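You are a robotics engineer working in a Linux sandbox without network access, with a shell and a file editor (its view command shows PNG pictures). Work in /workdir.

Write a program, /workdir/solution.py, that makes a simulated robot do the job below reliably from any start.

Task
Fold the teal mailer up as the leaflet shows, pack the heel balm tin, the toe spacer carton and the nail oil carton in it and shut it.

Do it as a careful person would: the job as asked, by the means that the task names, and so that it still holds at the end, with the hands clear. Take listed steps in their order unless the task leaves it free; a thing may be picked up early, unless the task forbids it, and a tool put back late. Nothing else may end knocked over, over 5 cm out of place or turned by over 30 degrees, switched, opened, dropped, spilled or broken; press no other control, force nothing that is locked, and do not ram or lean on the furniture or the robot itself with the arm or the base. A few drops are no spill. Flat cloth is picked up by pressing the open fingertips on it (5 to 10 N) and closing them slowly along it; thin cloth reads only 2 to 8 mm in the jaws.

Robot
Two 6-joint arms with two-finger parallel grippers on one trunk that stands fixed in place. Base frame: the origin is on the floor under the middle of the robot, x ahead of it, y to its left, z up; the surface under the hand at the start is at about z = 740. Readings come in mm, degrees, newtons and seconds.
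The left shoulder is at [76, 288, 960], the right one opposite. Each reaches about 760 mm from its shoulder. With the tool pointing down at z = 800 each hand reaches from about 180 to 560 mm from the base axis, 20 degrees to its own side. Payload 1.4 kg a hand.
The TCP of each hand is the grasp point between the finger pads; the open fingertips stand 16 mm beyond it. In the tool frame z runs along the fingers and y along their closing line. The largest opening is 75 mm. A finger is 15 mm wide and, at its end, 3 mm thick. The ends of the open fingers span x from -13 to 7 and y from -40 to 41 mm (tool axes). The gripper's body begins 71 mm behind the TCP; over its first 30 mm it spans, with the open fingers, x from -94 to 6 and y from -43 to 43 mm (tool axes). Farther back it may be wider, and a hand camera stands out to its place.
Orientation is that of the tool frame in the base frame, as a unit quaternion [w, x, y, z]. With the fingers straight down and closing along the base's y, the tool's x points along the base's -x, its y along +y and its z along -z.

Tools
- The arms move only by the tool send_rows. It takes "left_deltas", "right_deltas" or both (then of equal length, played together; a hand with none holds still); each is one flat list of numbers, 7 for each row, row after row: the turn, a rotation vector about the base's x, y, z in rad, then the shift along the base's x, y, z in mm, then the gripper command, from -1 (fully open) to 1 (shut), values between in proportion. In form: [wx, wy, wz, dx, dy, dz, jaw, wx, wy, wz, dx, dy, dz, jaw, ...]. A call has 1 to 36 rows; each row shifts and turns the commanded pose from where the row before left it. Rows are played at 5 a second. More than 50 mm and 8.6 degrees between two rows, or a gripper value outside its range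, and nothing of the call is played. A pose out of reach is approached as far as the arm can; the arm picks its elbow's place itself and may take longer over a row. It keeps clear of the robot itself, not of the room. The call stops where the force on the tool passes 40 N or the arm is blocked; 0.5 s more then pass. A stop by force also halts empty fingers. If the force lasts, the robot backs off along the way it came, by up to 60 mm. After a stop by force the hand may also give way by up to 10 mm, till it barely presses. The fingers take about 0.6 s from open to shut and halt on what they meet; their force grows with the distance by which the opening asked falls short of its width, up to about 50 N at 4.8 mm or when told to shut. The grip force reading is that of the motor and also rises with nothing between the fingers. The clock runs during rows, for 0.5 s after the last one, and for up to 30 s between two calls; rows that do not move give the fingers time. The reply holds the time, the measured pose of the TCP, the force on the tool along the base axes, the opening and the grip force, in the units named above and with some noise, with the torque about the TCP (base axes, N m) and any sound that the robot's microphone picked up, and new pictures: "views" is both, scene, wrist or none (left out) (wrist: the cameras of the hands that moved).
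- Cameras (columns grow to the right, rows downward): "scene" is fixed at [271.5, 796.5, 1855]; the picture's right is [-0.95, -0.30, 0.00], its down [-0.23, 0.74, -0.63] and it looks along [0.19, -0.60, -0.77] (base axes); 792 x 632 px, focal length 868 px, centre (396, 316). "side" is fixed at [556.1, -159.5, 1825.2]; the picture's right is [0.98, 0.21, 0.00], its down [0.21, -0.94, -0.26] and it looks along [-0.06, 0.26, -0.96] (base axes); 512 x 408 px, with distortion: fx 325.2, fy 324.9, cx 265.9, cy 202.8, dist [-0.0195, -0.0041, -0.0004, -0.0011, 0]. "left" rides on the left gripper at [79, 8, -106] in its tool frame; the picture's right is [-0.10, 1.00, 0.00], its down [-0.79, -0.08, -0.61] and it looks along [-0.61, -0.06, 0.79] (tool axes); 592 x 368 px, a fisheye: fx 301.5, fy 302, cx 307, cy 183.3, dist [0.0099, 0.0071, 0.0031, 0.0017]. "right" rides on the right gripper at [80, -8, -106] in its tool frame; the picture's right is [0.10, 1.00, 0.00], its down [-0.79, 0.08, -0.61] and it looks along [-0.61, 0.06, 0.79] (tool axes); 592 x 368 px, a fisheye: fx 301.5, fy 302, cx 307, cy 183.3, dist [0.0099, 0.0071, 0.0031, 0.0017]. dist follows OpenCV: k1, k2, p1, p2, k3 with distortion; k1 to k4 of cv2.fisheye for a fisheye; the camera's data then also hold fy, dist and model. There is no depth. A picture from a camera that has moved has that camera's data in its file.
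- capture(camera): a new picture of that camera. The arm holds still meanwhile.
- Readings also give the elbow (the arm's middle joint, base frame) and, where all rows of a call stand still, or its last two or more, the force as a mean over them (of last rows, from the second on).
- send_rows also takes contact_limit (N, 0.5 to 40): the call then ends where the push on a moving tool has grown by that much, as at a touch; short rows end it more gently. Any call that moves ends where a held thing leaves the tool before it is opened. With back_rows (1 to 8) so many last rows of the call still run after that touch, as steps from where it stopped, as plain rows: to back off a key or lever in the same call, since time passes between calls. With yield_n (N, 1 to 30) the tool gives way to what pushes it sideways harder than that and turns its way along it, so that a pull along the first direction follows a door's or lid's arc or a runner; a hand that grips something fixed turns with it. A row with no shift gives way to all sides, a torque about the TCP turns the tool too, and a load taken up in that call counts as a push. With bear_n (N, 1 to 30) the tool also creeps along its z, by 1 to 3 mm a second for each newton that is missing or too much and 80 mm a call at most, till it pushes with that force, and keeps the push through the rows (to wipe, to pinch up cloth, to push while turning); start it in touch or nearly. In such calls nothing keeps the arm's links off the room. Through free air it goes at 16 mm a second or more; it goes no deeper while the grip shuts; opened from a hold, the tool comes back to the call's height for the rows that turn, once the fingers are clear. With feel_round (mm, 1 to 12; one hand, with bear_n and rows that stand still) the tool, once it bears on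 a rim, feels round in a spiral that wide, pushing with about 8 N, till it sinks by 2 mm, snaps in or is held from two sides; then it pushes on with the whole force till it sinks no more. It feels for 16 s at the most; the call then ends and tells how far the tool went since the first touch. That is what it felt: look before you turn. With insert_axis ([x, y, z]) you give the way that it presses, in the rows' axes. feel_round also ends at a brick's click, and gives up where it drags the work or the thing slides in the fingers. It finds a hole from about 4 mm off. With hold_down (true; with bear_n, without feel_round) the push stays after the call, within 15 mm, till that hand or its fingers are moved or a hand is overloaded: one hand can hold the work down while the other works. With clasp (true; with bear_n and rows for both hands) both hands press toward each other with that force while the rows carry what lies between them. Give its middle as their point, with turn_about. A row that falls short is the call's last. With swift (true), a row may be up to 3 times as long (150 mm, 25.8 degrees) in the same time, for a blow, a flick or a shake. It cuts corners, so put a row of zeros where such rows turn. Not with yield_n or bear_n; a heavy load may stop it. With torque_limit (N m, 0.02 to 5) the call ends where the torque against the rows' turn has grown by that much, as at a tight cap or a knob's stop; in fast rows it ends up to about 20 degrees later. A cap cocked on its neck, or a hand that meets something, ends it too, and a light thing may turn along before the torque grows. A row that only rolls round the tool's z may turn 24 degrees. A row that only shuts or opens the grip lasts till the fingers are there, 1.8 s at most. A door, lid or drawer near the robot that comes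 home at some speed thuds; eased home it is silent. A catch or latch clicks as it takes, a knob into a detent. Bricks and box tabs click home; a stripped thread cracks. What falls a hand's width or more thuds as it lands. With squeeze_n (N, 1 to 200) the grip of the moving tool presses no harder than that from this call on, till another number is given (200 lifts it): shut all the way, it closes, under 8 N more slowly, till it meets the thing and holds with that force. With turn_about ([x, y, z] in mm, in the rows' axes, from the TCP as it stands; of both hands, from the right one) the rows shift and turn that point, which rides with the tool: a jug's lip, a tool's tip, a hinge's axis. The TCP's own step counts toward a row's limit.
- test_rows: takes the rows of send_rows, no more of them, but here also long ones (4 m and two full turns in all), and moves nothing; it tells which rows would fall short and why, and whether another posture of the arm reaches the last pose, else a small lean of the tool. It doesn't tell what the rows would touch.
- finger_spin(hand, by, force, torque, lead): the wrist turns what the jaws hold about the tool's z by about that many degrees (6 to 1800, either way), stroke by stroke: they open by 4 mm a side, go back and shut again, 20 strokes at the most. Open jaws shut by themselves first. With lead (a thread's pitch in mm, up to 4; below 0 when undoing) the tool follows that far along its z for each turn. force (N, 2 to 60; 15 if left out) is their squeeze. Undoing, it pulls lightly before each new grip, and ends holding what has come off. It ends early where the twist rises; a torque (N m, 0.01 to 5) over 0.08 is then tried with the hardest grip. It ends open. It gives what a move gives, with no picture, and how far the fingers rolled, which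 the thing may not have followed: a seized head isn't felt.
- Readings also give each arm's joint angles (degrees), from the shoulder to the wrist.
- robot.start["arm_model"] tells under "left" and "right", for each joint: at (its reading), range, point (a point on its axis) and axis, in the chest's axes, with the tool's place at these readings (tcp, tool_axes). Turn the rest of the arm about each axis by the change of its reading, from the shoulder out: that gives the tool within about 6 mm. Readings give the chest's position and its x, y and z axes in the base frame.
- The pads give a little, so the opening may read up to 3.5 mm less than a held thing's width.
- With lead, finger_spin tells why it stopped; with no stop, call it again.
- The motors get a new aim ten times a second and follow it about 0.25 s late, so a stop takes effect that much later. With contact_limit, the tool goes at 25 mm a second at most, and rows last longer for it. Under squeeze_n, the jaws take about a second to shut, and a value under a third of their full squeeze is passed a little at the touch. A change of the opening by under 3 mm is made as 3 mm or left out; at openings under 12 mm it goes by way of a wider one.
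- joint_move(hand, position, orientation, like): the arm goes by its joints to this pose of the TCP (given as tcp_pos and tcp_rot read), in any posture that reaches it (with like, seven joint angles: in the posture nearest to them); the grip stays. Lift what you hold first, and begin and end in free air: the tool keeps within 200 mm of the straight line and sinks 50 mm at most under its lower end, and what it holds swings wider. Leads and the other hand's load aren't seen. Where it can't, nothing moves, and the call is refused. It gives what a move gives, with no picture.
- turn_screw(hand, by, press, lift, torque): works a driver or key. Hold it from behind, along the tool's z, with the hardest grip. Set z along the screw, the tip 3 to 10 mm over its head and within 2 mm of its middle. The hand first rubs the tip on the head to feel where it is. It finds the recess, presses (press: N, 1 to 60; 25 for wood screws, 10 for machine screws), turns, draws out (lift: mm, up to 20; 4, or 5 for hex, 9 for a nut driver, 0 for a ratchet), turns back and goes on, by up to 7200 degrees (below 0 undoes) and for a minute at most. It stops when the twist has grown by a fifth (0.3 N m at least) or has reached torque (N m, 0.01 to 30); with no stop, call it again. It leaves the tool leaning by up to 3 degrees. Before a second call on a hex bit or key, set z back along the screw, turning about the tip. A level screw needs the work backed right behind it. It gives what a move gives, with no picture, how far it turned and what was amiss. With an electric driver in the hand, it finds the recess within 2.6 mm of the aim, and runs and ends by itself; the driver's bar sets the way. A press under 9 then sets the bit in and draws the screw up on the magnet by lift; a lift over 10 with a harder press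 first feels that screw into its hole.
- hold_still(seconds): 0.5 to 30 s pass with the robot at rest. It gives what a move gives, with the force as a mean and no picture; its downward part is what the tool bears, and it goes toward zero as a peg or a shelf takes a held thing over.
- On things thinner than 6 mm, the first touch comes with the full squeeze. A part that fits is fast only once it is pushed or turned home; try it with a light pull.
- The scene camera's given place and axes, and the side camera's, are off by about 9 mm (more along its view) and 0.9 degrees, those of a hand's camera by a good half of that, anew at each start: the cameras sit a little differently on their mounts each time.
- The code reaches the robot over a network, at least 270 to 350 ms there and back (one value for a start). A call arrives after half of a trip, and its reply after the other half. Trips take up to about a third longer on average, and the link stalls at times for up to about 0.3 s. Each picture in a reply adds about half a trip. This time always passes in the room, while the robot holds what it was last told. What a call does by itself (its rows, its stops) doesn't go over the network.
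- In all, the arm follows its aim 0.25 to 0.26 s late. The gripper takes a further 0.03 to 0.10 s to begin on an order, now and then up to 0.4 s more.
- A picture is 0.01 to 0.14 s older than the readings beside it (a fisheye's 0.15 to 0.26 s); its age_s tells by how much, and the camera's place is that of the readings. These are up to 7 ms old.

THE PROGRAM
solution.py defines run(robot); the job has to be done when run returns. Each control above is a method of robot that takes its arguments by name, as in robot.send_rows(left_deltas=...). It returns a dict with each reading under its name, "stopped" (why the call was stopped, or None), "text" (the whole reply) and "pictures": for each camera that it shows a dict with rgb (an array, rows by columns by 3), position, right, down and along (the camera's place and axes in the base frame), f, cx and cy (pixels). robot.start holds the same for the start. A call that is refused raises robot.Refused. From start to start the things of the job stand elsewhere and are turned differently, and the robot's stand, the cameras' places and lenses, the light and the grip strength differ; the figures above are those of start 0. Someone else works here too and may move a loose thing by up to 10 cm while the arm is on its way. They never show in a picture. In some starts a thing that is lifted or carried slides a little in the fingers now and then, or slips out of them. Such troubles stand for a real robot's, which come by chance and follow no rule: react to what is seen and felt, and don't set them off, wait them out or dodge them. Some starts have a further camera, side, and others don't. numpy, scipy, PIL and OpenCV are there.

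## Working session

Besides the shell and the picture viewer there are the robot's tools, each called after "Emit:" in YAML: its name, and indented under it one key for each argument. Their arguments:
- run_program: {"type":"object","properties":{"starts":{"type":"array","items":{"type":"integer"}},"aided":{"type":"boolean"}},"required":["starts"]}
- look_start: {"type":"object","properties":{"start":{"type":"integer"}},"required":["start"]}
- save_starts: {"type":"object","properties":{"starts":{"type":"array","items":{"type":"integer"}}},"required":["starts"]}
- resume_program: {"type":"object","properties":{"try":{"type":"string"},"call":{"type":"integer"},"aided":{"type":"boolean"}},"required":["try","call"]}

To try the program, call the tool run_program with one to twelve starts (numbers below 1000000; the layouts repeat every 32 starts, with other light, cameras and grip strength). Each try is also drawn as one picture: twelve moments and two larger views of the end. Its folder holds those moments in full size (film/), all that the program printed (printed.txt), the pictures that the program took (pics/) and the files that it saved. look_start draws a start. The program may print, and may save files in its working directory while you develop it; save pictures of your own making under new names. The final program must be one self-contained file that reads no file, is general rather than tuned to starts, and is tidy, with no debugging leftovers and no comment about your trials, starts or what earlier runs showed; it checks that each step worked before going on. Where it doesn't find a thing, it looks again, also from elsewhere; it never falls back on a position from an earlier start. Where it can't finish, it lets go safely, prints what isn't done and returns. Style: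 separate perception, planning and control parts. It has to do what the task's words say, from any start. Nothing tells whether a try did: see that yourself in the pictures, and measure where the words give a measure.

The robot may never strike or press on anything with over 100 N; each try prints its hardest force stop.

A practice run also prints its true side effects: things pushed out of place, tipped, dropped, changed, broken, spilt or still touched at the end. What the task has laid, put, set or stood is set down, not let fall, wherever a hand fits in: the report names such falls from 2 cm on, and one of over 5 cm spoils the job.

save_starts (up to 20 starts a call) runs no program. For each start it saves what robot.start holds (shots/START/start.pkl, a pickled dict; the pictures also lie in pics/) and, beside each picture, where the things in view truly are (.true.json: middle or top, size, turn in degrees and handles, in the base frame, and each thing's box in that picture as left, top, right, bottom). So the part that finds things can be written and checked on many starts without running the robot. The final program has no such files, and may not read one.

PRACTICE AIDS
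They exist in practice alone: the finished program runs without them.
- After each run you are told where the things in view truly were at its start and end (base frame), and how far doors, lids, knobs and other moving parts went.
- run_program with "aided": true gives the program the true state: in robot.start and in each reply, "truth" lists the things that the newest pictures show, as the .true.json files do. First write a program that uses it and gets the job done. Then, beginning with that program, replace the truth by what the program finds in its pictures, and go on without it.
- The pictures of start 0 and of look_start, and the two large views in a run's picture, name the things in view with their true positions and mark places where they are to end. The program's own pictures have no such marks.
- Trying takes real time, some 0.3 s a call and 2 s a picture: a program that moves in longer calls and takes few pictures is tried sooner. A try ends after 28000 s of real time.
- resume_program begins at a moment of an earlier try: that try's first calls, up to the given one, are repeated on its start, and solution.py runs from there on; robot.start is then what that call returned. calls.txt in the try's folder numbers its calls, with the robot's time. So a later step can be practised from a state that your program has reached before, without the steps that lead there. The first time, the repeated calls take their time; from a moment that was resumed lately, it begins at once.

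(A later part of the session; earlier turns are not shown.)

```bash
cd /workdir && cat src/60_control.py && cat dev/harness.py
```

```text
# ======================================================================
# Control: the real arms
# ======================================================================

JOINT_FRICTION = vec(.3, .65, .45, .3, .4, .4)           # degrees of lag
FLEX = 0.25                                              # mm per N that the readings don't show
HARDEST_GRIP = 200.


def row_between(last, command):
    p, R, jaw = command
    return np.r_[np.radians(turn_of(R @ last[1].T)), p - last[0], jaw]


class Hands(Mover):
    """Moves the soft arms along waypoints, making up for friction, load and offsets."""

    def __init__(self, robot, sight):
        super().__init__(Mailer(FOR_SIDE_WALLS.ideal), {}, [])
        self.robot, self.sight, self.reading = robot, sight, robot.start
        self.commanded, self.aim, self.lag, self.trim = {}, {}, {}, {}
        self.clicks, self.touched, self.pictures = 0, False, []
        for hand in SIDE:
            self.start_afresh(hand)

    def first_look(self):
        self.pictures = [Picture(camera, self.reading['pictures'][camera], self.reading) for camera in MOUNT]
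        for picture in self.pictures[1:]:
            self.sight.calibrate_mount(picture)
        self.sight.update(self.pictures, self.box, True)
        self.restate()

    def read_pose(self, hand):
        return tool_pose(self.reading, hand)

    def read_joints(self, hand):
        return inverse(hand, *self.read_pose(hand))[0]

    def start_afresh(self, hand):
        """Takes the measured pose for the commanded one."""
        self.commanded[hand] = self.read_pose(hand)
        self.aim[hand] = self.read_joints(hand)
        self.lag[hand], self.trim[hand] = np.zeros(6), np.zeros(6)
        self.stance[hand] = free_way(hand, self.aim[hand] + self.offsets[hand], self.reading[hand + '_width'])
        self.stance[hand].shut = self.carries(hand)

    def carries(self, hand):
        return hand == 'right' and self.load is not None

    def restate(self):
        """Brings the stances in line with what is now known of the joints' offsets."""
        self.offsets = {hand: joint_offsets(self.sight.mean, hand) for hand in SIDE}
        for hand, way in self.stance.items():
            *_, p, way.R = forward(hand, self.aim[hand] + self.offsets[hand])
            way.at = p + way.R @ way.point

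    def command_for(self, hand, q, jaw, push=0.):
        """The pose and grip to command for the arm to get to the true joint angles q."""
        aim = q - self.offsets[hand]
        self.lag[hand] = np.clip(self.lag[hand] + 3. * (aim - self.aim[hand]),
                                 -JOINT_FRICTION, JOINT_FRICTION)
        self.aim[hand] = aim
        asked = np.clip(aim + self.lag[hand] + self.trim[hand] + push, JOINT_LOW + .3, JOINT_HIGH - .3)
        return *forward(hand, asked)[4:], jaw

    def in_rows(self, commands):
        """Each hand's list of commands, filled in so that one row leads from each to the next."""
        filled, last = {hand: [] for hand in commands}, dict(self.commanded)
        for poses in zip(*commands.values()):
            rows = {hand: row_between(last[hand], pose) for hand, pose in zip(commands, poses)}
            count = 1 + int(max(max(np.linalg.norm(row[:3]) / .146, np.linalg.norm(row[3:6]) / 48.) for row in rows.values()))
            for hand, row in rows.items():
                p, R, *_ = last[hand]
                filled[hand] += [(p + share * row[3:6], rotation(share * np.degrees(row[:3])) @ R, row[6])
                                 for share in np.arange(1., count + 1.) / count]
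                last[hand] = filled[hand][-1]
        return filled

    def play(self, commands, options):
        """One call.  Gives how many commands were played, and by how much each hand fell short of the last."""
        deltas = {hand + '_deltas': np.ravel(list(map(row_between, [self.commanded[hand]] + poses, poses[:36]))).tolist()
                  for hand, poses in commands.items()}
        try:
            self.reading = self.robot.send_rows(**deltas, views='none', **options)
        except self.robot.Refused as refusal:
            for hand in commands:
                self.start_afresh(hand)
            raise Trouble(f'the robot refuses a move: {refusal}') from refusal
        text, stopped = self.reading['text'], self.reading['stopped']
        self.clicks += text.count('click')
        short = {hand: float(mm) for hand, mm in re.findall(r'(left|right) hand out of reach.*short by ([\d.]+)', text)}
        last_row = re.search(r'row (\d+)', text) if stopped or short else None
        count = int(last_row.group(1)) if last_row else 36
        self.commanded.update({hand: poses[:count][-1][:2] for hand, poses in commands.items()})
        return count, short

    def send(self, commands, **options):
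        """Plays commands.  A slight shortfall, or card that slides out of the fingers, is no reason to break off."""
        stops = 0
        while any(commands.values()):
            commands = self.in_rows(commands)
            count, short = self.play(commands, options)
            stopped = self.reading['stopped']
            stops += bool(stopped)
            commands = {hand: poses[count:] for hand, poses in commands.items()}
            if stops > 6 or max(short.values(), default=0.) > 20. or stopped and (self.load or 'left the tool' not in stopped):
                for hand in SIDE if stopped else short:
                    self.start_afresh(hand)
                if stopped and 'left the tool' in stopped:
                    self.load = None
                raise Trouble(f"the {' and '.join(commands)} arm was stopped: {stopped or 'out of reach'}")
            if stopped:
                length = max(map(len, commands.values()))
                again = {hand: [(*self.commanded[hand], self.jaw(hand))] for hand in SIDE}
                commands = {hand: again[hand] + commands.get(hand, again[hand] * length) for hand in SIDE}
            for hand in SIDE if stopped else short:
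                self.commanded[hand] = self.read_pose(hand)

    def move(self, hand, *ways, still=0, squeeze=None, brace=0.):
        """With brace, the other hand meets that share of the level push as it comes."""
        commands, forces, self.touched = {hand: []}, [], True
        for way in ways:
            track, _ = self.advance(hand, way)
            postures, _ = inverse(hand, track.p, track.R)
            pushes = wind_up(hand, postures, track.point, track.force)
            commands[hand] += [self.command_for(hand, q, self.jaw(hand, opening), push)
                               for q, push, opening in zip(postures, pushes, track.opening)]
            forces += list(track.force)
        if brace:
            other = OTHER[hand]
            way, q = self.stance[other], self.aim[other] + self.offsets[other]
            pushes = wind_up(other, q[None], way.point[None], way.force - brace * np.array(forces) * (X + Y))
            commands[other] = [self.command_for(other, q, self.jaw(other), push) for push in pushes]
        self.send({h: c + c[-1:] * still for h, c in commands.items()},
                  **({'squeeze_n': squeeze} if squeeze else {}))

    def jaw(self, hand, opening=None):
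        way = self.stance[hand]
        opening = way.opening if opening is None else opening
        return 1. if way.shut else float(np.clip(1. - 2. * opening / OPEN, -1., 1.))

    def travel(self, hand, goal):
        """Goes through free air to a full waypoint."""
        q_to, _ = inverse(hand, goal.tcp(), goal.R)
        route = free_route(self, hand, self.aim[hand] + self.offsets[hand], q_to,
                           max(goal.opening, self.stance[hand].opening), 45. * bool(self.load))
        self.stance[hand] = goal
        commands = []
        for a, b in zip(route, route[1:]):
            fine = a + np.linspace(0., 1., 9)[:, None] * (b - a)
            *_, p, R = forward(hand, fine)
            count = max(8. * np.linalg.norm(np.diff(p, axis=0), axis=1).max() / 42.,
                        8. * max(np.linalg.norm(turn_of(m)) for m in R[1:] @ transposed(R[:-1])) / 7.6)
            for share in np.arange(1., int(count) + 2.) / (int(count) + 1.):
                commands.append(self.command_for(hand, a + share * (b - a), self.jaw(hand)))
        self.send({hand: commands + commands[-1:] * 2})
        if np.abs(self.aim[hand] - self.read_joints(hand)).max() > 1.5:
            self.send({hand: commands[-1:] * 3})
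        error = np.clip(self.aim[hand] - self.read_joints(hand), -1.5, 1.5)
        self.trim[hand] += error - np.clip(error, -.3, .3)

    def reach(self, hand, way):
        self.travel(hand, way.following(free_way(hand, PARK, self.stance[hand].opening), self.box.place))

    def is_at(self, hand, q):
        return np.abs(self.aim[hand] + self.offsets[hand] - q).max() < 6.

    def park(self, hand, q=PARK):
        goal = free_way(hand, q, self.stance[hand].opening)
        goal.shut = self.stance[hand].shut
        if not self.is_at(hand, q):
            self.travel(hand, goal)

    def relax(self):
        for hand in sorted(SIDE, key=lambda h: h in self.grips):
            if self.stance[hand].force.any():
                self.move(hand, Way(force=NO_FORCE), still=1)

    def withdraw(self, hand):
        """Lets go of the mailer and backs away; an item stays in the fingers."""
        if self.is_at(hand, PARK):
            return
        width = self.reading[hand + '_width']
        self.grips.pop(hand, None)
        if hand == 'right' and width < 10.:
            self.load = None
        if not self.carries(hand) and (width > .3 or self.stance[hand].shut):
            self.move(hand, Way(opening=np.clip(width + 12., 26., OPEN), shut=False, rows=4))
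        back_away(self, **tune(self, back_away, [dict(hand=hand)], trials=40)[0])

    def shortfall(self, hand):
        """From where the hand's tool point truly is to where it is to be."""
        way = self.stance[hand]
        *_, p, R = forward(hand, self.read_joints(hand) + self.offsets[hand])
        return way.at - (p + R @ way.point - FLEX * way.force)

    def measured(self, hand):
        """Where the tool point has got to, in the mailer's frame."""
        return self.here(hand)[0] - self.shortfall(hand) @ frame_of(self.box.place)[0]

    def width(self, hand, _):
        return self.reading[hand + '_width']

    def push_home(self, hand, direction, most=14.):
        """Pushes harder until the tool point has got as far as it is to go in this direction."""
        turn, _ = frame_of(self.box.place)
        for _ in range(7):
            missing = self.shortfall(hand) @ turn @ direction
            force = self.stance[hand].force @ turn
            if missing < 1. or force @ direction >= most:
                break
            self.move(hand, Way(force=force + direction * min(0.4 * missing + .3, 3.)), still=1)

    def check_home(self, hand, direction, name):
        missing = self.shortfall(hand) @ frame_of(self.box.place)[0] @ direction
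        if missing > 5.:
            raise Trouble(f'{name} stops {missing:.0f} mm short')

    def until_clicks(self, count, attempts):
        """Hands out the attempts until so many clicks have been heard since the last time."""
        for attempt in attempts:
            if self.clicks >= count:
                break
            yield attempt
        if self.clicks < count:
            raise Trouble('the tabs do not click home')
        self.clicks = 0

    def check_grip(self, hand, low, high):
        width = self.reading[hand + '_width']
        if not low <= width <= high:
            raise Trouble(f'the {hand} fingers stand {width:.0f} mm apart, not {low:.0f} to {high:.0f}')

    def imagine(self, folds):
        pass

    def photograph(self, *cameras):
        return [Picture(camera, self.robot.capture(camera=camera)['pictures'][camera], self.reading)
                for camera in cameras]

    def observe(self, *hands):
        """Takes new pictures and finds the mailer in them; tells whether they show it."""
        self.pictures = self.photograph('scene', *hands)
        seen = self.sight.update(self.pictures, self.box, self.touched)
        self.touched = not seen
        self.restate()
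        return seen

    def look(self, hand):
        """The last look before a hand touches the mailer."""
        expected = self.box.place
        if not self.observe(hand):
            raise Trouble('the mailer is not seen')
        check_unmoved('mailer', expected, self.box.place, 25., 10.)

    def look_at(self, item):
        """The last look before the right hand takes an item; the mailer's walls hide one that lies in it."""
        if self.box.holds(item):
            within = self.box.relative(item.place)
            self.look('right')
            item.place = self.box.absolute(within)
            return
        pictures, expected = self.photograph('right'), item.place
        self.sight.prepare(pictures)
        self.restate()
        place, agreement = find_thing(pictures, self.sight.mean, item, [expected], 10., 6. * (not item.round))
        if agreement < .2:
            raise Trouble(f'the {item.name} is not where it was')
        item.place = place
        check_unmoved(item.name, expected, place, 40., 16.)


def check_unmoved(name, expected, found, shift, turn):
    if np.linalg.norm((found - expected)[:2]) > shift or abs(wrap(found[2] - expected[2])) > turn:
        raise Trouble(f'the {name} has moved')


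# ---- dev harness (appended to src) ----
import pickle, os, time, traceback, copy
np.set_printoptions(precision=1,suppress=True,linewidth=200)
TRUTH_NAME={'front':'front wall','back':'back wall','lid':'lid','tuck':'tuck'}
for _f in ('left','right'):
    TRUTH_NAME.update({f'{_f} front ear':f'{_f} front ear',f'{_f} back ear':f'{_f} back ear',f'{_f} outer':f'{_f} outer wall',f'{_f} top':f'{_f} wall top',f'{_f} inner':f'{_f} inner wall',f'{_f} wing':f'{_f} lid wing'})
SHORT={n:''.join(w[0] for w in n.split()).upper() if ' ' in n else n[:2] for n in INDEX}
def truth_of(things):
    T={}
    for t in things: T.setdefault(t['name'],t)
    ang={n:T['teal mailer '+k]['now'] for n,k in TRUTH_NAME.items() if 'teal mailer '+k in T and 'now' in T['teal mailer '+k]}
    for k in T:
        if k.startswith('teal mailer tuck'): ang['tuck']=T[k]['now']
    place=None
    if 'teal mailer' in T:
        m=T['teal mailer']; A=[(0,0)];B=[m['centre'][:2]]
        for k,uv in (('front wall',(-61.5,0)),('back wall',(61.5,0)),('left outer wall',(0,103)),('right outer wall',(0,-103))):
            if 'teal mailer '+k in T: A.append(uv);B.append(T['teal mailer '+k]['pivot'][:2])
        A=np.array(A,float);B=np.array(B,float); yaw=m['yaw']+90.
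        if len(A)>=4:
            a=A-A.mean(0);b=B-B.mean(0); y2=np.degrees(np.arctan2((a[:,0]*b[:,1]-a[:,1]*b[:,0]).sum(),(a*b).sum()))
            yaw=yaw+np.clip(wrap(y2-yaw),-.5,.5)
        c=B.mean(0)-rz(yaw)[:2,:2]@A.mean(0); place=vec(*c,wrap(yaw))
    return place,ang,T
DIG=0; THR=3
def fmt(ang,all=False): return ' '.join(f'{SHORT[n]}={a:.{DIG}f}' for n,a in ang.items() if all or abs(a)>1.5)

import io, builtins
LOG=[]
def log(*a): LOG.append(' '.join(map(str,a)))
def print(*a): log(*a); builtins.print(*a)
def ints(v): return '['+' '.join(f'{x:.0f}' for x in v)+']'
class Recorder:
    def __init__(s,robot,first): s.robot=robot; s.start=robot.start; s.calls=first; s.log=[]; s.Refused=robot.Refused; s.truth=[]
    def __getattr__(s,name):
        f=getattr(s.robot,name)
        def g(*a,**k):
            r=f(*a,**k); s.calls+=1
            s.log.append((s.calls,name,k,{x:y for x,y in r.items() if x!='pictures'},list(r.get('pictures',{}))))
            extra=[l for l in r.get('text','').split('\n') if not re.match(r'(time_s|left_|right_|chest|right joints|left joints|stops so far)',l)]
            if any(extra) and name in('send_rows','hold_still'): log('   TEXT',s.calls,str(extra)[:230])
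            if r.get('pictures'): s.truth=list(r.get('truth',[]))+s.truth
            return r
        return g
class DevHands(Hands):
    def note(s,hand,tag):
        T,o=frame_of(s.box.place)
        log(f'      ~{s.robot.calls} {tag} {hand[0]} at',ints(s.here(hand)[0]),'short',ints(s.shortfall(hand)@T),'w',s.reading[hand+'_width'])
    def move(s,hand,*ways,**k):
        snap=SNAP.get(CUR[0])
        if snap and SPLIT and len(ways)>1:
            for w in ways: s.move(hand,w,**k)
            return
        try: super().move(hand,*ways,**k)
        finally: s.note(hand,'move')
        if snap: s.photograph(*snap); s.compare('peek')
    def travel(s,hand,goal):
        try: super().travel(hand,goal)
        finally: s.note(hand,'travel')
    def photograph(s,*c): s.robot.truth=[]; return super().photograph(*c)
    def compare(s,tag,before=None):
        place,ang,T=truth_of(s.robot.truth); b=s.box
        if place is None: return log(f'   [{s.robot.calls}] {tag}',ints(b.place),' '.join(f'{SHORT[n]}={b[n]:.0f}' for n in INDEX if before is None or abs(b[n]-before[INDEX[n]])>4))
        e=b.place-place; e[2]=wrap(e[2]); tilt=T['teal mailer'].get('tilt'); last=s.__dict__.setdefault('lastT',{})
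        log(f'   [{s.robot.calls}] {tag}',ints(place),'err',ints(e),' '.join(f'{SHORT[n]}={a:.0f}({b[n]-a:+.0f})' for n,a in ang.items() if abs(a-last.get(n,0))>THR or (abs(b[n]-a)>6 and tag!='peek')),f'TILT {tilt}' if tilt else '')
        last.update({n:a for n,a in ang.items() if abs(a-last.get(n,0))>THR})
    def observe(s,*hands):
        before=s.sight.mean[ANGLES].copy(); exp=s.box.place.copy(); pre=_dumps(({k:v for k,v in s.sight.__dict__.items() if k!='fit'},s.box,s.touched,{k:v for k,v in s.reading.items() if k not in('pictures','truth')}))
        seen=s.seen=super().observe(*hands); LOOKS[s.robot.calls]=pre; d=s.box.place-exp
        s.compare('look '+''.join(h[0] for h in hands)+f' {s.sight.fit.agreement:.2f}'+('' if seen else ' UNSEEN')+(' moved'+ints(d) if np.abs(d).max()>6 else ''),before); return seen
    def item_err(s,item,tag):
        T=truth_of(s.robot.truth)[2].get(item.name)
        log(f'   [{s.robot.calls}] {tag} {item.name[:4]}',ints(item.place),f'top {item.top:.0f} q {LASTQ[0]:.2f}',*(['true',ints(T['centre']),T['yaw'],'tilt',T.get('tilt')] if T else []))
    def look_at(s,item):
        try: super().look_at(item)
        finally: s.item_err(item,'look_at')
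LASTQ=[0]; _find_thing=find_thing
def find_thing(*a,**k):
    r=_find_thing(*a,**k); LASTQ[0]=r[1]; return r
class Enough(Exception): pass
class DevJob(Job):
    def mark(s):
        m=s.m; MARKS[m.robot.calls]=_dumps(s)
    def steps(s):
        skip=bool(FROM)
        for name,done,advance in super().steps():
            skip=skip and not name.startswith(FROM)
            if skip: continue
            def go(name=name,advance=advance):
                s.mark()
                if STOP and name.startswith(STOP): raise Enough()
                s.count[name]+=1
                if s.count[name]>MAXTRY: raise Enough()
                if not s.m.__dict__.get('seen',True): raise Enough()
                log(f'# {name} @{s.m.robot.calls} t={s.m.reading["time_s"]:.0f} real={time.time()-T0:.0f}'); advance()
            yield name,done,go
    def spot(s,item,*a,**k):
        r=super().spot(item,*a,**k); s.m.item_err(item,f'spot {r}'); return r
    def find_board(s,*a):
        super().find_board(*a); T=truth_of(s.m.robot.truth)[2].get('order board'); log(f'   board',ints(s.board.place),f'q {LASTQ[0]:.2f}',*([ints(T['centre']),T['yaw']] if T else []))
    def attempt(s,move,options,least):
        c,room=tune(s.m,move,options); r=Rehearsal(s.m); move(r,**c); M=r.margins(); i=M.min(0).argmin()
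        log(f' = {move.__name__} {COLS[i]}={room:.0f}@{M[:,i].argmin()}/{len(M)}{"" if room>=least else " REFUSED"}',' '.join(f'{k}={v:.0f}' if not isinstance(v,str) else v for k,v in c.items() if isinstance(v,(float,int,str,np.floating)))[:110],ints(c['route'][-1]) if len(c.get('route',())) else '')
        CUR[0]=move.__name__
        try:
            if room>=least: move(s.m,**c)
        finally: CUR[0]=None
        return room>=least
COLS=['Lik','Lbox','Ltab','Lblk','Ltrunk','Rik','Rbox','Rtab','Rblk','Rtrunk','arms']
MARKS={}; LOOKS={}; CUR=[None]; SNAP={}; SPLIT=False; STOP=None; FROM=None; MAXTRY=7; T0=time.time(); RESUME=None
def _dumps(o):
    import sys,types
    mod=sys.modules.setdefault('solmod',types.ModuleType('solmod'))
    for k,v in list(globals().items()):
        if isinstance(v,(type,types.FunctionType)) and getattr(v,'__module__',None) in (globals().get('__name__'),'solmod','builtins',None) and getattr(v,'__qualname__','')==k:
            v.__module__='solmod'; setattr(mod,k,v)
    return pickle.dumps(o)
DevHands.__getstate__=lambda s:{**{k:v for k,v in s.__dict__.items() if k not in('robot','pictures')},'reading':{k:v for k,v in s.reading.items() if k not in('pictures','truth')}}
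Sight.__getstate__=lambda s:{k:v for k,v in s.__dict__.items() if k!='fit'}
def run(robot):
    global T0; T0=time.time(); LOG.clear(); MARKS.clear(); LOOKS.clear()
    rec=Recorder(robot,RESUME[1] if RESUME else 0); job=None
    try:
        if RESUME:
            d=[x for x in os.listdir('/workdir/runs') if x.startswith(RESUME[0])][0]; _dumps(0)
            MARKS.update({k:v for k,v in pickle.load(open(f'/workdir/runs/{d}/marks.pkl','rb')).items() if k<=RESUME[1]})
            job=pickle.loads(MARKS[RESUME[1]]); job.m.robot=rec; job.count.clear(); job.m.observe(*SIDE)
            if 'prepare' in globals(): prepare(job)
        else:
            m=DevHands(rec,Sight()); m.first_look(); job=DevJob(m)
        print('UNDONE',job.work()[:1])
    except Enough: print('stopped')
    except Exception: print(traceback.format_exc()[-900:])
    finally:
        print('wall',time.strftime('%H:%M:%S',time.gmtime(T0)),time.strftime('%H:%M:%S',time.gmtime()),'calls',rec.calls,'time',job and job.m.reading['time_s'],'real',round(time.time()-T0))
        for n,o in (('marks',MARKS),('looks',LOOKS),('log',rec.log)): pickle.dump(o,open(n+'.pkl','wb'))
        open('trace.txt','w').write('\n'.join(LOG)+'\n')
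```

```bash
cd /workdir && cat src/55_moves.py
```

```text
# ======================================================================
# Planning: the moves
# ======================================================================

NO_FORCE = np.zeros(3)


def rest_after(angle):
    """Where a crease comes to rest after it was folded this far."""
    return max(0.56 * (angle - 7.), 0.)


def posture(lean_u, lean_v, camera):
    """Tool axes: the hand leans over the mailer by these angles, its camera toward an azimuth."""
    return rotation(vec(-lean_v, lean_u, 0.)) @ rz(camera + 180.) @ DOWN


def leaning(azimuth, lean, tilt):
    """Tool axes with the camera toward an azimuth; the hand leans that way, and tilts across it."""
    return rz(azimuth) @ rx(tilt) @ ry(lean) @ rz(180.) @ DOWN


def tip_corner(R, direction):
    """The point of the shut fingertips that leads in this direction."""
    d = direction @ R
    return vec(.5 + 6.5 * np.tanh(8. * d[0]), 3. * np.tanh(8. * d[1]), 16.)


class Fork:
    """The two fingers astride a panel's free edge, closing across its crease.

    The outer finger is the one beyond the edge.  `camera` (1 or -1) is the side
    of the hand's camera and `lean` the hand's lean along the crease, toward it.
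    """

    def __init__(self, name, camera, lean, along):
        panel = PANELS[INDEX[name]]
        self.name, self.azimuth, self.camera, self.lean = name, panel.inward, camera, lean
        self.inward = heading(panel.inward)
        self.crease = panel.crease + along * panel.axis + CARD / 2 * Z
        self.length = ((panel.crease - panel.corners) @ self.inward).max()

    def axes(self, tilt):
        """The hand leans outward, over the free edge, by tilt."""
        return (rz(self.azimuth) @ ry(-tilt) @ rx(-self.camera * self.lean)
                @ rz(180. + 90. * self.camera) @ DOWN)

    def outer(self, opening):
        return vec(.5 + 6.5 * np.tanh(self.lean / 5.), -self.camera * opening / 2, 16.)

    def inner(self, opening):
        return self.outer(-opening)

    def ray(self, angle):
        return sin(angle) * Z - cos(angle) * self.inward

    def on_panel(self, angle, radius):
        return self.crease + radius * self.ray(angle)


def press_down(m, hand, spot, R, opening, force):
    """Pins something flat to the table with the fingertips."""
    m.reach(hand, Way(spot + 35 * Z, R, tip_corner(R, -Z), opening))
    m.look(hand)
    m.move(hand, Way(spot + 6 * Z, R, step=12.), Way(spot, step=3.), Way(force=-force * Z))


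@tunable(u=(-30, 30, 150), v=(-60, 0, 60), lean=(-25, 0, 25), camera=(0, 180, 360))
def drag_blank(m, hand, route, u, v, lean, camera):
    """Slides the flat blank under the open fingertips."""
    press_down(m, hand, vec(u, v, CARD), leaning(camera, lean, 0.), OPEN, 13.)
    spot, R = m.here(hand)
    ways, last = [], m.box.place
    for place in route:
        forth = unit((place - last) * (X + Y)) @ rz(place[2])
        ways.append(Way(spot, R, force=4.5 * forth - 13 * Z, place=place, step=12.))
        last = place
    m.move(hand, *ways, still=2)
    m.move(hand, Way(force=NO_FORCE), Way(spot + 35 * Z))


def land_on(m, hand, spot, force):
    """Sets the tool point down and presses; does so anew, aiming off, until it has met the spot's u."""
    aim = spot
    for again in (True, True, True, False):
        m.move(hand, Way(aim + 20 * Z), Way(aim + 6 * Z, step=7.), Way(aim, step=2.), Way(force=-force * Z, rows=2), still=1)
        miss = (spot - m.measured(hand)) @ X
        if abs(miss) < 2. or not again:
            return
        m.move(hand, Way(force=NO_FORCE), Way(aim + 25 * Z))
        aim = aim + .9 * miss * X


@tunable(lean=(-35, 3, 35), along=(-75, -50, 75), tilt=(37, 48, 48))
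def pry_up(m, hand, camera, lean, along, tilt, level):
    """Lifts the flat front wall: one finger pins the crease, the other pinches the edge and rises.

    A small first lift leaves the edge off the table, so that the second pinch gets a better hold.
    """
    name, span = 'front', 62.
    fork = Fork(name, camera, lean, along)
    foot = fork.on_panel(0., 3.) + CARD / 2 * Z
    above = Way(foot + 35 * Z, fork.axes(level), fork.inner(OPEN), OPEN, touch={name: ANYHOW})
    m.reach(hand, above)
    m.look(hand)
    for lift in (16., tilt):
        m.move(hand, above)
        land_on(m, hand, foot, 22.)
        m.move(hand, Way(force=2 * fork.inward - 22 * Z, shut=True), Way(point=fork.inner(span), opening=span, rows=3),
               still=3, squeeze=10.)
        m.check_grip(hand, span - 10., span + 10.)
        foot = foot + .8 * (span - m.width(hand, span)) * fork.inward
        m.move(hand, Way(R=fork.axes(-4.), turn=1., force=4 * fork.inward - 25 * Z, folds={name: 7.}))
        m.move(hand, Way(rows=2), Way(R=fork.axes(-lift), turn=1.8, folds={name: lift}), squeeze=15.)
        rest, at = rest_after(lift + 2.), m.here(hand)[0]
        m.move(hand, Way(R=fork.axes(-rest), turn=4., force=-12 * Z, folds={name: rest}),
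               Way(point=fork.inner(OPEN), opening=OPEN, shut=False, force=-3 * Z, rows=3),
               Way(at + 5 * Z, force=NO_FORCE), Way(at + 35 * Z))


def take_hold(m, hand, fork, tilt, deepest):
    """Clamps a raised panel; gives the grip's distance from the crease and the angle that the panel had."""
    name = fork.name

    def layout():
        angle = m.box[name]
        slant = min(tilt, 90. - angle)
        return angle, slant, min(deepest, fork.length * sin(angle) / cos(slant))

    def outer_at(angle):
        return fork.on_panel(angle, fork.length) - depth * fork.ray(90. - slant) - CARD / 2 * fork.inward

    def spanned(angle):
        return CARD + min(depth * np.tan(np.radians(90. - slant - angle)), fork.length * cos(angle))

    start, slant, depth = layout()
    wide = min(spanned(start) + 26., OPEN)
    m.reach(hand, Way(outer_at(start) - 12 * fork.inward + (depth + 15.) * fork.ray(90. - slant),
                      fork.axes(slant), fork.outer(wide), wide, touch=dict.fromkeys(m.box.in_line(name), ANYHOW)))
    m.look(hand)
    start, slant, depth = layout()
    wide = min(spanned(start) + 26., OPEN)
    beside = outer_at(start) - 12 * fork.inward
    narrow = spanned(start) + 3.
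    m.move(hand, Way(beside + (depth + 10.) * fork.ray(90. - slant), fork.axes(slant), fork.outer(wide), wide),
           Way(beside, step=10.), Way(outer_at(start), step=6.),
           Way(point=fork.outer(narrow), opening=narrow, rows=3), Way(shut=True, force=-2 * Z),
           still=3, squeeze=HARDEST_GRIP)
    m.move(hand, *(Way(outer_at(a), point=fork.outer(spanned(a)), opening=spanned(a), folds={name: a},
                       force=-4 * Z, step=8.) for a in np.linspace(start, 90. - slant, 4)), still=1)
    m.check_grip(hand, 0.3, 9.)
    return fork.length - depth, start


def clamped(fork, radius, angle, **more):
    """The waypoint at which the clamped panel stands at this angle."""
    return Way(fork.on_panel(angle, radius), fork.axes(90. - angle), fork.outer(0.),
               folds={fork.name: angle}, **more)


def swing_to(m, fork, radius, angle, **more):
    start = m.box[fork.name]
    count = int(abs(angle - start) / 15.) + 1
    return [clamped(fork, radius, a, **more) for a in np.linspace(start, angle, count + 1)[1:]]


def let_go(m, hand, fork, radius, tilt, rest):
    rest = m.box.locked.get(fork.name, rest)
    angle = max(rest, 90. - tilt)
    m.move(hand, *swing_to(m, fork, radius, angle, force=-2 * Z))
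    wide = min(24. + fork.length * sin(angle - rest), OPEN)
    spot = fork.on_panel(angle, radius) + 10 * fork.ray(angle + 90.)
    m.move(hand, Way(spot + 8 * Z, point=fork.inner(wide), opening=wide, shut=False, force=NO_FORCE,
                     rows=4, folds={fork.name: rest}),
           Way(spot + (fork.length - radius + 20.) * fork.ray(angle), step=15.))


@tunable(lean=(-45, 10, 45), along=(-70, 0, 70), tilt=(5, 13, 35))
def hold(m, hand, camera, lean, along, tilt, route=()):
    """Takes the mailer by its front wall, slides it along a route of places and keeps hold of it."""
    fork = Fork('front', camera, lean, along)
    radius, rest = take_hold(m, hand, fork, tilt, 46. if m.box['front'] < 60. else 36.)
    m.grips[hand] = let_go, fork, radius, tilt, max(rest, rest_after(86.))
    m.move(hand, *swing_to(m, fork, radius, max(86.5, rest), force=-4 * Z))
    slide(m, hand, route)


@tunable()
def slide(m, hand, route):
    at, R = m.here(hand)
    m.move(hand, *(Way(at, R, force=-3 * Z, place=place, step=18., turn=5.) for place in route), Way(force=-6 * Z))


def release(m, hand):
    """Ends whatever hold the hand has on the mailer."""
    if hand in m.grips:
        how, *arguments = m.grips.pop(hand)
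        how(m, hand, *arguments)


@tunable(**hold.limits)
def carry(m, hand, **how):
    hold(m, hand, **how)
    release(m, hand)


@tunable(lean=(-30, 4, 30), along=(-50, 45, 50), tilt=(20, 20, 45))
def set_front_wall(m, hand, camera, lean, along, tilt, angle):
    """Folds the front wall so far over that it springs back to upright."""
    fork = Fork('front', camera, lean, along)
    radius, _ = take_hold(m, hand, fork, tilt, 34.)
    m.move(hand, *swing_to(m, fork, radius, angle, force=-5 * Z), still=2)
    let_go(m, hand, fork, radius, tilt, rest_after(angle))


def lift_off(m, hand, distance=40.):
    at, R = m.here(hand)
    m.move(hand, Way(force=NO_FORCE), Way(at + 10 * Z, step=10.), Way(at + 10 * Z - distance * R[:, 2]))


@tunable(back=(0, 50, 60), up=(0, 20, 70))
def back_away(m, hand, back, up):
    at, R = m.here(hand)
    m.move(hand, Way(at + up * Z - back * R[:, 2], step=15.))


def fingertip_on(m, name, u, v, folds, R, force, **more):
    """The waypoint at which the shut fingertips have pushed a panel to these angles."""
    spot, normal = m.box.folded(folds).on_panel(name, u, v)
    return Way(spot - CARD / 2 * normal, R, tip_corner(R, normal), force=force * normal, folds=folds, **more)


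@tunable(u=(-25, -21, -14), v=(10, 27, 50), lean_u=(-42, -38, -30), lean_v=(-10, 12, 25), camera=(70, 80, 100))
def pin_for_lid(m, u, v, lean_u, lean_v, camera):
    """The right hand pins the base, leaning away from the lid, which will come to lie against it."""
    touch = dict.fromkeys(('front', 'lid', 'tuck', 'left wing', 'right wing'), WITH_PALM)
    press_down(m, 'right', vec(u, v, CARD), posture(-14., lean_v, camera), 0., 22.)
    m.move('right', Way(R=posture(lean_u, lean_v, camera), touch=touch, folds={'front': min(m.box['front'], 100. + lean_u)}))
    m.grips['right'] = lift_off, 140.
    m.imagine({'back': 142., 'lid': -30.})


@tunable(lean=(-25, 0, 45), azimuth=(180, 185, 200))
def lift_lid(m, lean, azimuth, push=8., angle=55.):
    """The outer finger's pad bears on the far edge of a wing and takes it up by friction."""
    fork = Fork('back', -1, lean, 0.)
    fork.azimuth = azimuth
    inward, edge, wide, tilt = heading(azimuth), vec(230., 110., 0.), 45., 8.
    m.reach('left', Way(edge - 14 * inward + 30 * Z, fork.axes(tilt), fork.outer(wide), wide, touch={'left wing': ANYHOW}))
    m.look('left')

    def lifted(wall, push, lift):
        folds = {'back': wall, 'lid': min(.7 * wall, 4. * lift)}
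        spot, normal = m.box.folded(folds).on_panel('left wing', *edge[:2])
        toward = unit(vec(HALF_DEPTH, 65., 0.) - spot)
        return Way(spot, fork.axes(tilt - .5 * (wall + folds['lid'])), force=push * toward + lift * normal,
                   folds=folds, step=12.)

    m.move('left', Way(edge - 14 * inward + 8 * Z, step=10.), Way(edge - 14 * inward + Z, force=-4 * Z, step=2.),
           Way(edge + Z, force=4 * inward - 3 * Z, rows=4), Way(force=push * inward - 2 * Z, rows=2))
    m.move('left', *(lifted(wall, push, 1.8) for wall in (3., 9., 18., 30., 42., angle)),
           lifted(.7 * angle, push, .8), lifted(rest_after(angle - 15.), 0., 0.))
    at, R = m.here('left')
    m.move('left', Way(at - 15 * inward - 40 * R[:, 2]))


@tunable(first_lean=(-25, 16, 35), last_lean=(-25, 10, 35), first_along=(10, 50, 70), last_along=(10, 50, 70),
         last_tilt=(10, 30, 45))
def set_back_wall(m, first_lean, last_lean, first_along, last_along, last_tilt, angle):
    """From behind the lid, folds the back wall so far over that it springs back to upright.

    Once the left hand bears down on the mailer through the wall, the right one gets out from under the lid.
    """
    def pushing(wall, moment):
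        lean, along = (np.interp(wall, (45., 115.), ends) for ends in ((first_lean, last_lean), (first_along, last_along)))
        u = np.interp(wall + max(lid, 0.), (30., 55., 72., 85., 100., 120.), (280., 268., 225., 185., 150., 122.))
        R = Fork('back', -1, lean, 0.).axes(np.clip(132. - wall, last_tilt, 52.))
        return fingertip_on(m, 'lid' if u > 125. else 'back', u, along, {'back': wall, 'lid': min(112. - wall, lid)}, R,
                            moment / (u - HALF_DEPTH), step=16.)

    def aside(wall):
        return Way(pushing(wall, 0.).at + (20 * X if wall > 60. else -22 * Z))

    def bearing(wall, forth, down):
        way = pushing(wall, 0.)
        way.force = vec(-forth, 0., -down)
        return way

    lid = m.box['lid']
    first = pushing(m.box['back'], 0.)
    m.reach('left', Way(first.at + 55 * X - 18 * Z, first.R, first.point, 0.,
                        touch=dict.fromkeys(('tuck', 'lid', 'back'), ANYHOW)))
    m.look('left')
    start, lid = m.box['back'], m.box['lid']
    walls = [wall for wall in (35., 50., 62., 72., 85., 100., 112., 125., 135.) if wall > start + 7.]
    m.move('left', aside(start), *(pushing(wall, 170. + 2. * wall) for wall in walls), bearing(142., 2., 8.), still=1)
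    release(m, 'right')
    m.park('right')
    m.move('left', bearing(angle, .5, 15.), still=1)
    m.push_home('left', -Z, 24.)
    lid = 0.
    last = pushing(86., 0.)
    m.move('left', bearing(135., .5, 3.), pushing(110., 50.), last,
           Way(last.at + 45 * X - 5 * Z, folds={'left back ear': -22., 'right back ear': -22.}))


def sweep_limits(first, last):
    """Limits for the first and the last posture of a sweep (two leans and the camera's azimuth)."""
    ranges = {'u': (-55, 50), 'v': (-40, 65), 'camera': (60, 300)}
    return {f'{end}_{name}': (low, usual, high) for end, posture in (('first', first), ('last', last))
            for (name, (low, high)), usual in zip(ranges.items(), posture)}


def sweep(m, side, name, spots, moment, angle, postures, giving=0., brace=0.):
    """Folds a flap about an upright crease with the shut fingertips, from one posture to another."""
    hand, start = FLANK[side], m.box[name]
    first, last = (vec(*(postures[f'{end}_{part}'] for part in ('u', 'v', 'camera'))) for end in ('first', 'last'))
    radius = abs(spots[0][1] - PANELS[INDEX[name]].crease[1])
    parent = PANELS[INDEX[name]].parent
    upright = m.box[parent]

    def pushing(a, share=1.):
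        done = np.clip(a / angle, 0., 1.)
        u, v, camera = first + done * (last - first)
        spot = spots[0] + done * (spots[1] - spots[0])
        folds = {name: a, parent: min(upright + share * giving * (cos(a) + .6), 92.)}
        return fingertip_on(m, name, *spot, folds, posture(u, side * v, side * camera),
                            share * moment / radius, step=8.)

    clear = pushing(start - 22., 0.)
    m.reach(hand, Way(clear.at - 45 * clear.R[:, 2], clear.R, clear.point, 0., touch={name: FROM_OUTSIDE}))
    m.look(hand)
    start, upright = m.box[name], m.box[parent]
    m.move(hand, Way(pushing(start - 22., 0.).at, step=15.), pushing(start, 0.),
           *(pushing(a) for a in np.linspace(start, angle, 9)[1:]), still=1, brace=brace)
    rest = rest_after(angle)
    clear = pushing(rest - 20., 0.)
    m.move(hand, pushing(angle - 25., .6), pushing(angle - 50., .3), pushing(rest, 0.), Way(clear.at, clear.R, clear.point),
           Way(clear.at - 45 * clear.R[:, 2]), brace=brace)


@tunable(**sweep_limits((-9, 50, 95), (-1, 44, 128)))
def fold_front_ear(m, side, angle, **postures):
    spot = vec(-98., side * 145.)
    sweep(m, side, FLANK[side] + ' front ear', (spot, spot), 90., angle, postures)


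@tunable(**sweep_limits((7, 56, 181), (-25, 26, 266)))
def fold_back_ear(m, side, angle, **postures):
    spots = vec(86., side * 147.), vec(98., side * 145.)
    sweep(m, side, FLANK[side] + ' back ear', spots, 90., angle, postures, giving=7.)


def tip_up(m, hand, side, angle):
    """The holding hand rolls the mailer about the lower edge of its own side."""
    at, R = m.here(hand)
    pivot, turn = -side * HALF_WIDTH * Y, rx(side * angle)
    m.move(hand, Way(pivot + turn @ (at - pivot), turn @ R, force=-6 * Z * (angle < 0.), turn=3.))


def side_panels(side):
    return [f'{FLANK[side]} {part}' for part in ('outer', 'top', 'inner', 'front ear', 'back ear')]


def note_locked(box, side):
    box.lock({'front': 90., **dict(zip(side_panels(side), (90., 87., 93., 90., 90.)))})


def on_side_wall(m, side, lean, along, wall, roll, radius, tilt, opening, force):
    """The waypoint at which the inner finger holds a side wall at an angle, rolled over by another."""
    outer, top, inner, *_ = side_panels(side)
    fork, folds = Fork(outer, -side, lean, 0.), {outer: wall, top: roll / 2, inner: roll / 2}
    spot, normal = m.box.folded(folds).on_panel(inner, along, side * (173.1 + radius))
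    return Way(spot - CARD / 2 * normal, fork.axes(tilt), fork.inner(opening + 6. * (roll < 90.)), opening,
               force=force * normal, folds=folds, step=14.)


@tunable(lean=(-10, 29, 45), along=(-35, -8, 35))
def raise_side_wall(m, side, lean, along):
    """While the other hand tips the mailer, the fingers get under a side wall and swing it up."""
    def pushing(wall, roll, radius, tilt, force):
        return on_side_wall(m, side, lean, along, wall, roll, radius, tilt, 0., force)

    hand, under = FLANK[side], vec(along, side * 212., 12.)
    first = pushing(0., 0., 40., 52., 0.)
    m.reach(hand, Way(under + vec(0., side * 50., 35.), first.R, first.point, 0.,
                      touch=dict.fromkeys(side_panels(side), ANYHOW)))
    m.look(hand)
    tip_up(m, OTHER[hand], side, 11.)
    m.move(hand, Way(under + side * 35 * Y, folds={hand + ' outer': 20.}), Way(under))
    m.move(hand, pushing(28., 5., 42., 52., 1.5))
    tip_up(m, OTHER[hand], side, -11.)
    last = pushing(rest_after(90.), 0., 42., 52., 0.)
    m.move(hand, pushing(45., 8., 42., 52., 1.7), pushing(65., 8., 38., 48., 1.8), pushing(90., 10., 30., 42., 2.5),
           pushing(65., 4., 38., 48., .8), last, Way(last.at + side * 45 * Y))


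@tunable(lean=(48, 49, 51), along=(26, 36, 40), first_lean=(-10, 29, 50))
def roll_side_wall(m, side, lean, along, first_lean):
    """Rolls a raised side wall over the ears and presses its tabs home with a sliding pinch and the palm."""
    hand = FLANK[side]
    outer, top, inner, *_ = side_panels(side)
    fork, rolled = Fork(outer, -side, lean, 0.), m.box[top] + m.box[inner]

    def pushing(wall, roll, *more):
        share = np.clip((wall + roll - 50.) / 110., 0., 1.)
        return on_side_wall(m, side, first_lean + share * (lean - first_lean), along - 40. * (1. - share),
                            wall, max(roll, rolled), *more)

    def outside():
        return pushing(m.box[outer], 0., 42., 52., 0., 0.)

    first = outside()
    m.reach(hand, Way(first.at + vec(0., side * 40., rolled / 3), first.R, first.point, 0.,
                      touch=dict.fromkeys(side_panels(side), WITH_PALM)))
    m.look(hand)
    m.move(hand, outside(), pushing(max(65., m.box[outer]), 8., 38., 48., 0., 1.), pushing(88., 10., 42., 35., 0., 2.))
    m.move(hand, pushing(92., 45., 47., 25., 60., 4.), pushing(92., 70., 47., 18., 70., 4.),
           pushing(91., 95., 47., 12., 64., 4.))

    def pinching(roll, tilt):
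        way = pushing(90., roll, 47., tilt, 0., 0.)
        way.opening = (HALF_WIDTH + CARD / 2 - side * way.at[1]) / cos(tilt) + 2.
        way.point, way.force = fork.inner(way.opening), 4. * cos(roll - 90.) * -Z - Z
        return way

    m.move(hand, pinching(115., 10.), pinching(135., 6.), pinching(155., 3.))
    seat = vec(along - (TIP - PALM)[2] * sin(lean), side * 99.8, WALL + CARD + 4.)
    m.move(hand, Way(seat - side * 6 * Y + 6 * Z, fork.axes(0.), PALM, 23., force=-Z, step=4.))
    for squeeze, push in m.until_clicks(2, ((12., 22.), (9., 28.), (15., 30.), (7., 30.))):
        m.move(hand, Way(force=-Z), Way(opening=23., shut=False, rows=2), Way(seat - side * 4 * Y + 13 * Z))
        m.move(hand, Way(seat + 13 * Z, opening=9., shut=True, folds={top: 90., inner: 90.}), still=3,
               squeeze=HARDEST_GRIP)
        m.move(hand, Way(rows=2), Way(seat, force=-push * Z), still=3, squeeze=squeeze)
    m.move(hand, Way(force=-6 * Z))
    m.move(hand, Way(opening=9., shut=True), still=2, squeeze=HARDEST_GRIP)
    note_locked(m.box, side)
    m.grips[hand] = open_and_leave, 30., 65., 40.


def open_and_leave(m, hand, opening=40., back=62., up=0.):
    m.move(hand, Way(force=NO_FORCE), Way(opening=opening, shut=False, rows=3))
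    at, R = m.here(hand)
    m.move(hand, Way(at + up * Z - back * R[:, 2]))


@tunable(lean_u=(0, 12, 45), lean_v=(10, 62, 65), camera=(60, 179, 300))
def stand_back_wall(m, side, lean_u, lean_v, camera, push):
    """Nudges the back wall on until its ears rest on the base."""
    hand, R = FLANK[side], posture(lean_u, side * lean_v, side * camera)

    def pushing(angle, force):
        return fingertip_on(m, 'back', 108., side * 88., {'back': angle}, R, force, step=8.)

    clear = pushing(m.box['back'], 0.)
    m.reach(hand, Way(clear.at + 18 * X - 40 * R[:, 2], R, clear.point, 0.,
                      touch=dict.fromkeys(('back', 'lid', hand + ' wing'), FROM_OUTSIDE)))
    m.look(hand)
    m.move(hand, Way(pushing(m.box['back'], 0.).at + 18 * X), pushing(m.box['back'], 0.), pushing(93., push), still=1)
    m.push_home(hand, -X, push + 2.)
    m.move(hand, Way(pushing(90., 0.).at + 18 * X, force=NO_FORCE), Way(clear.at + 18 * X - 40 * R[:, 2]))
```

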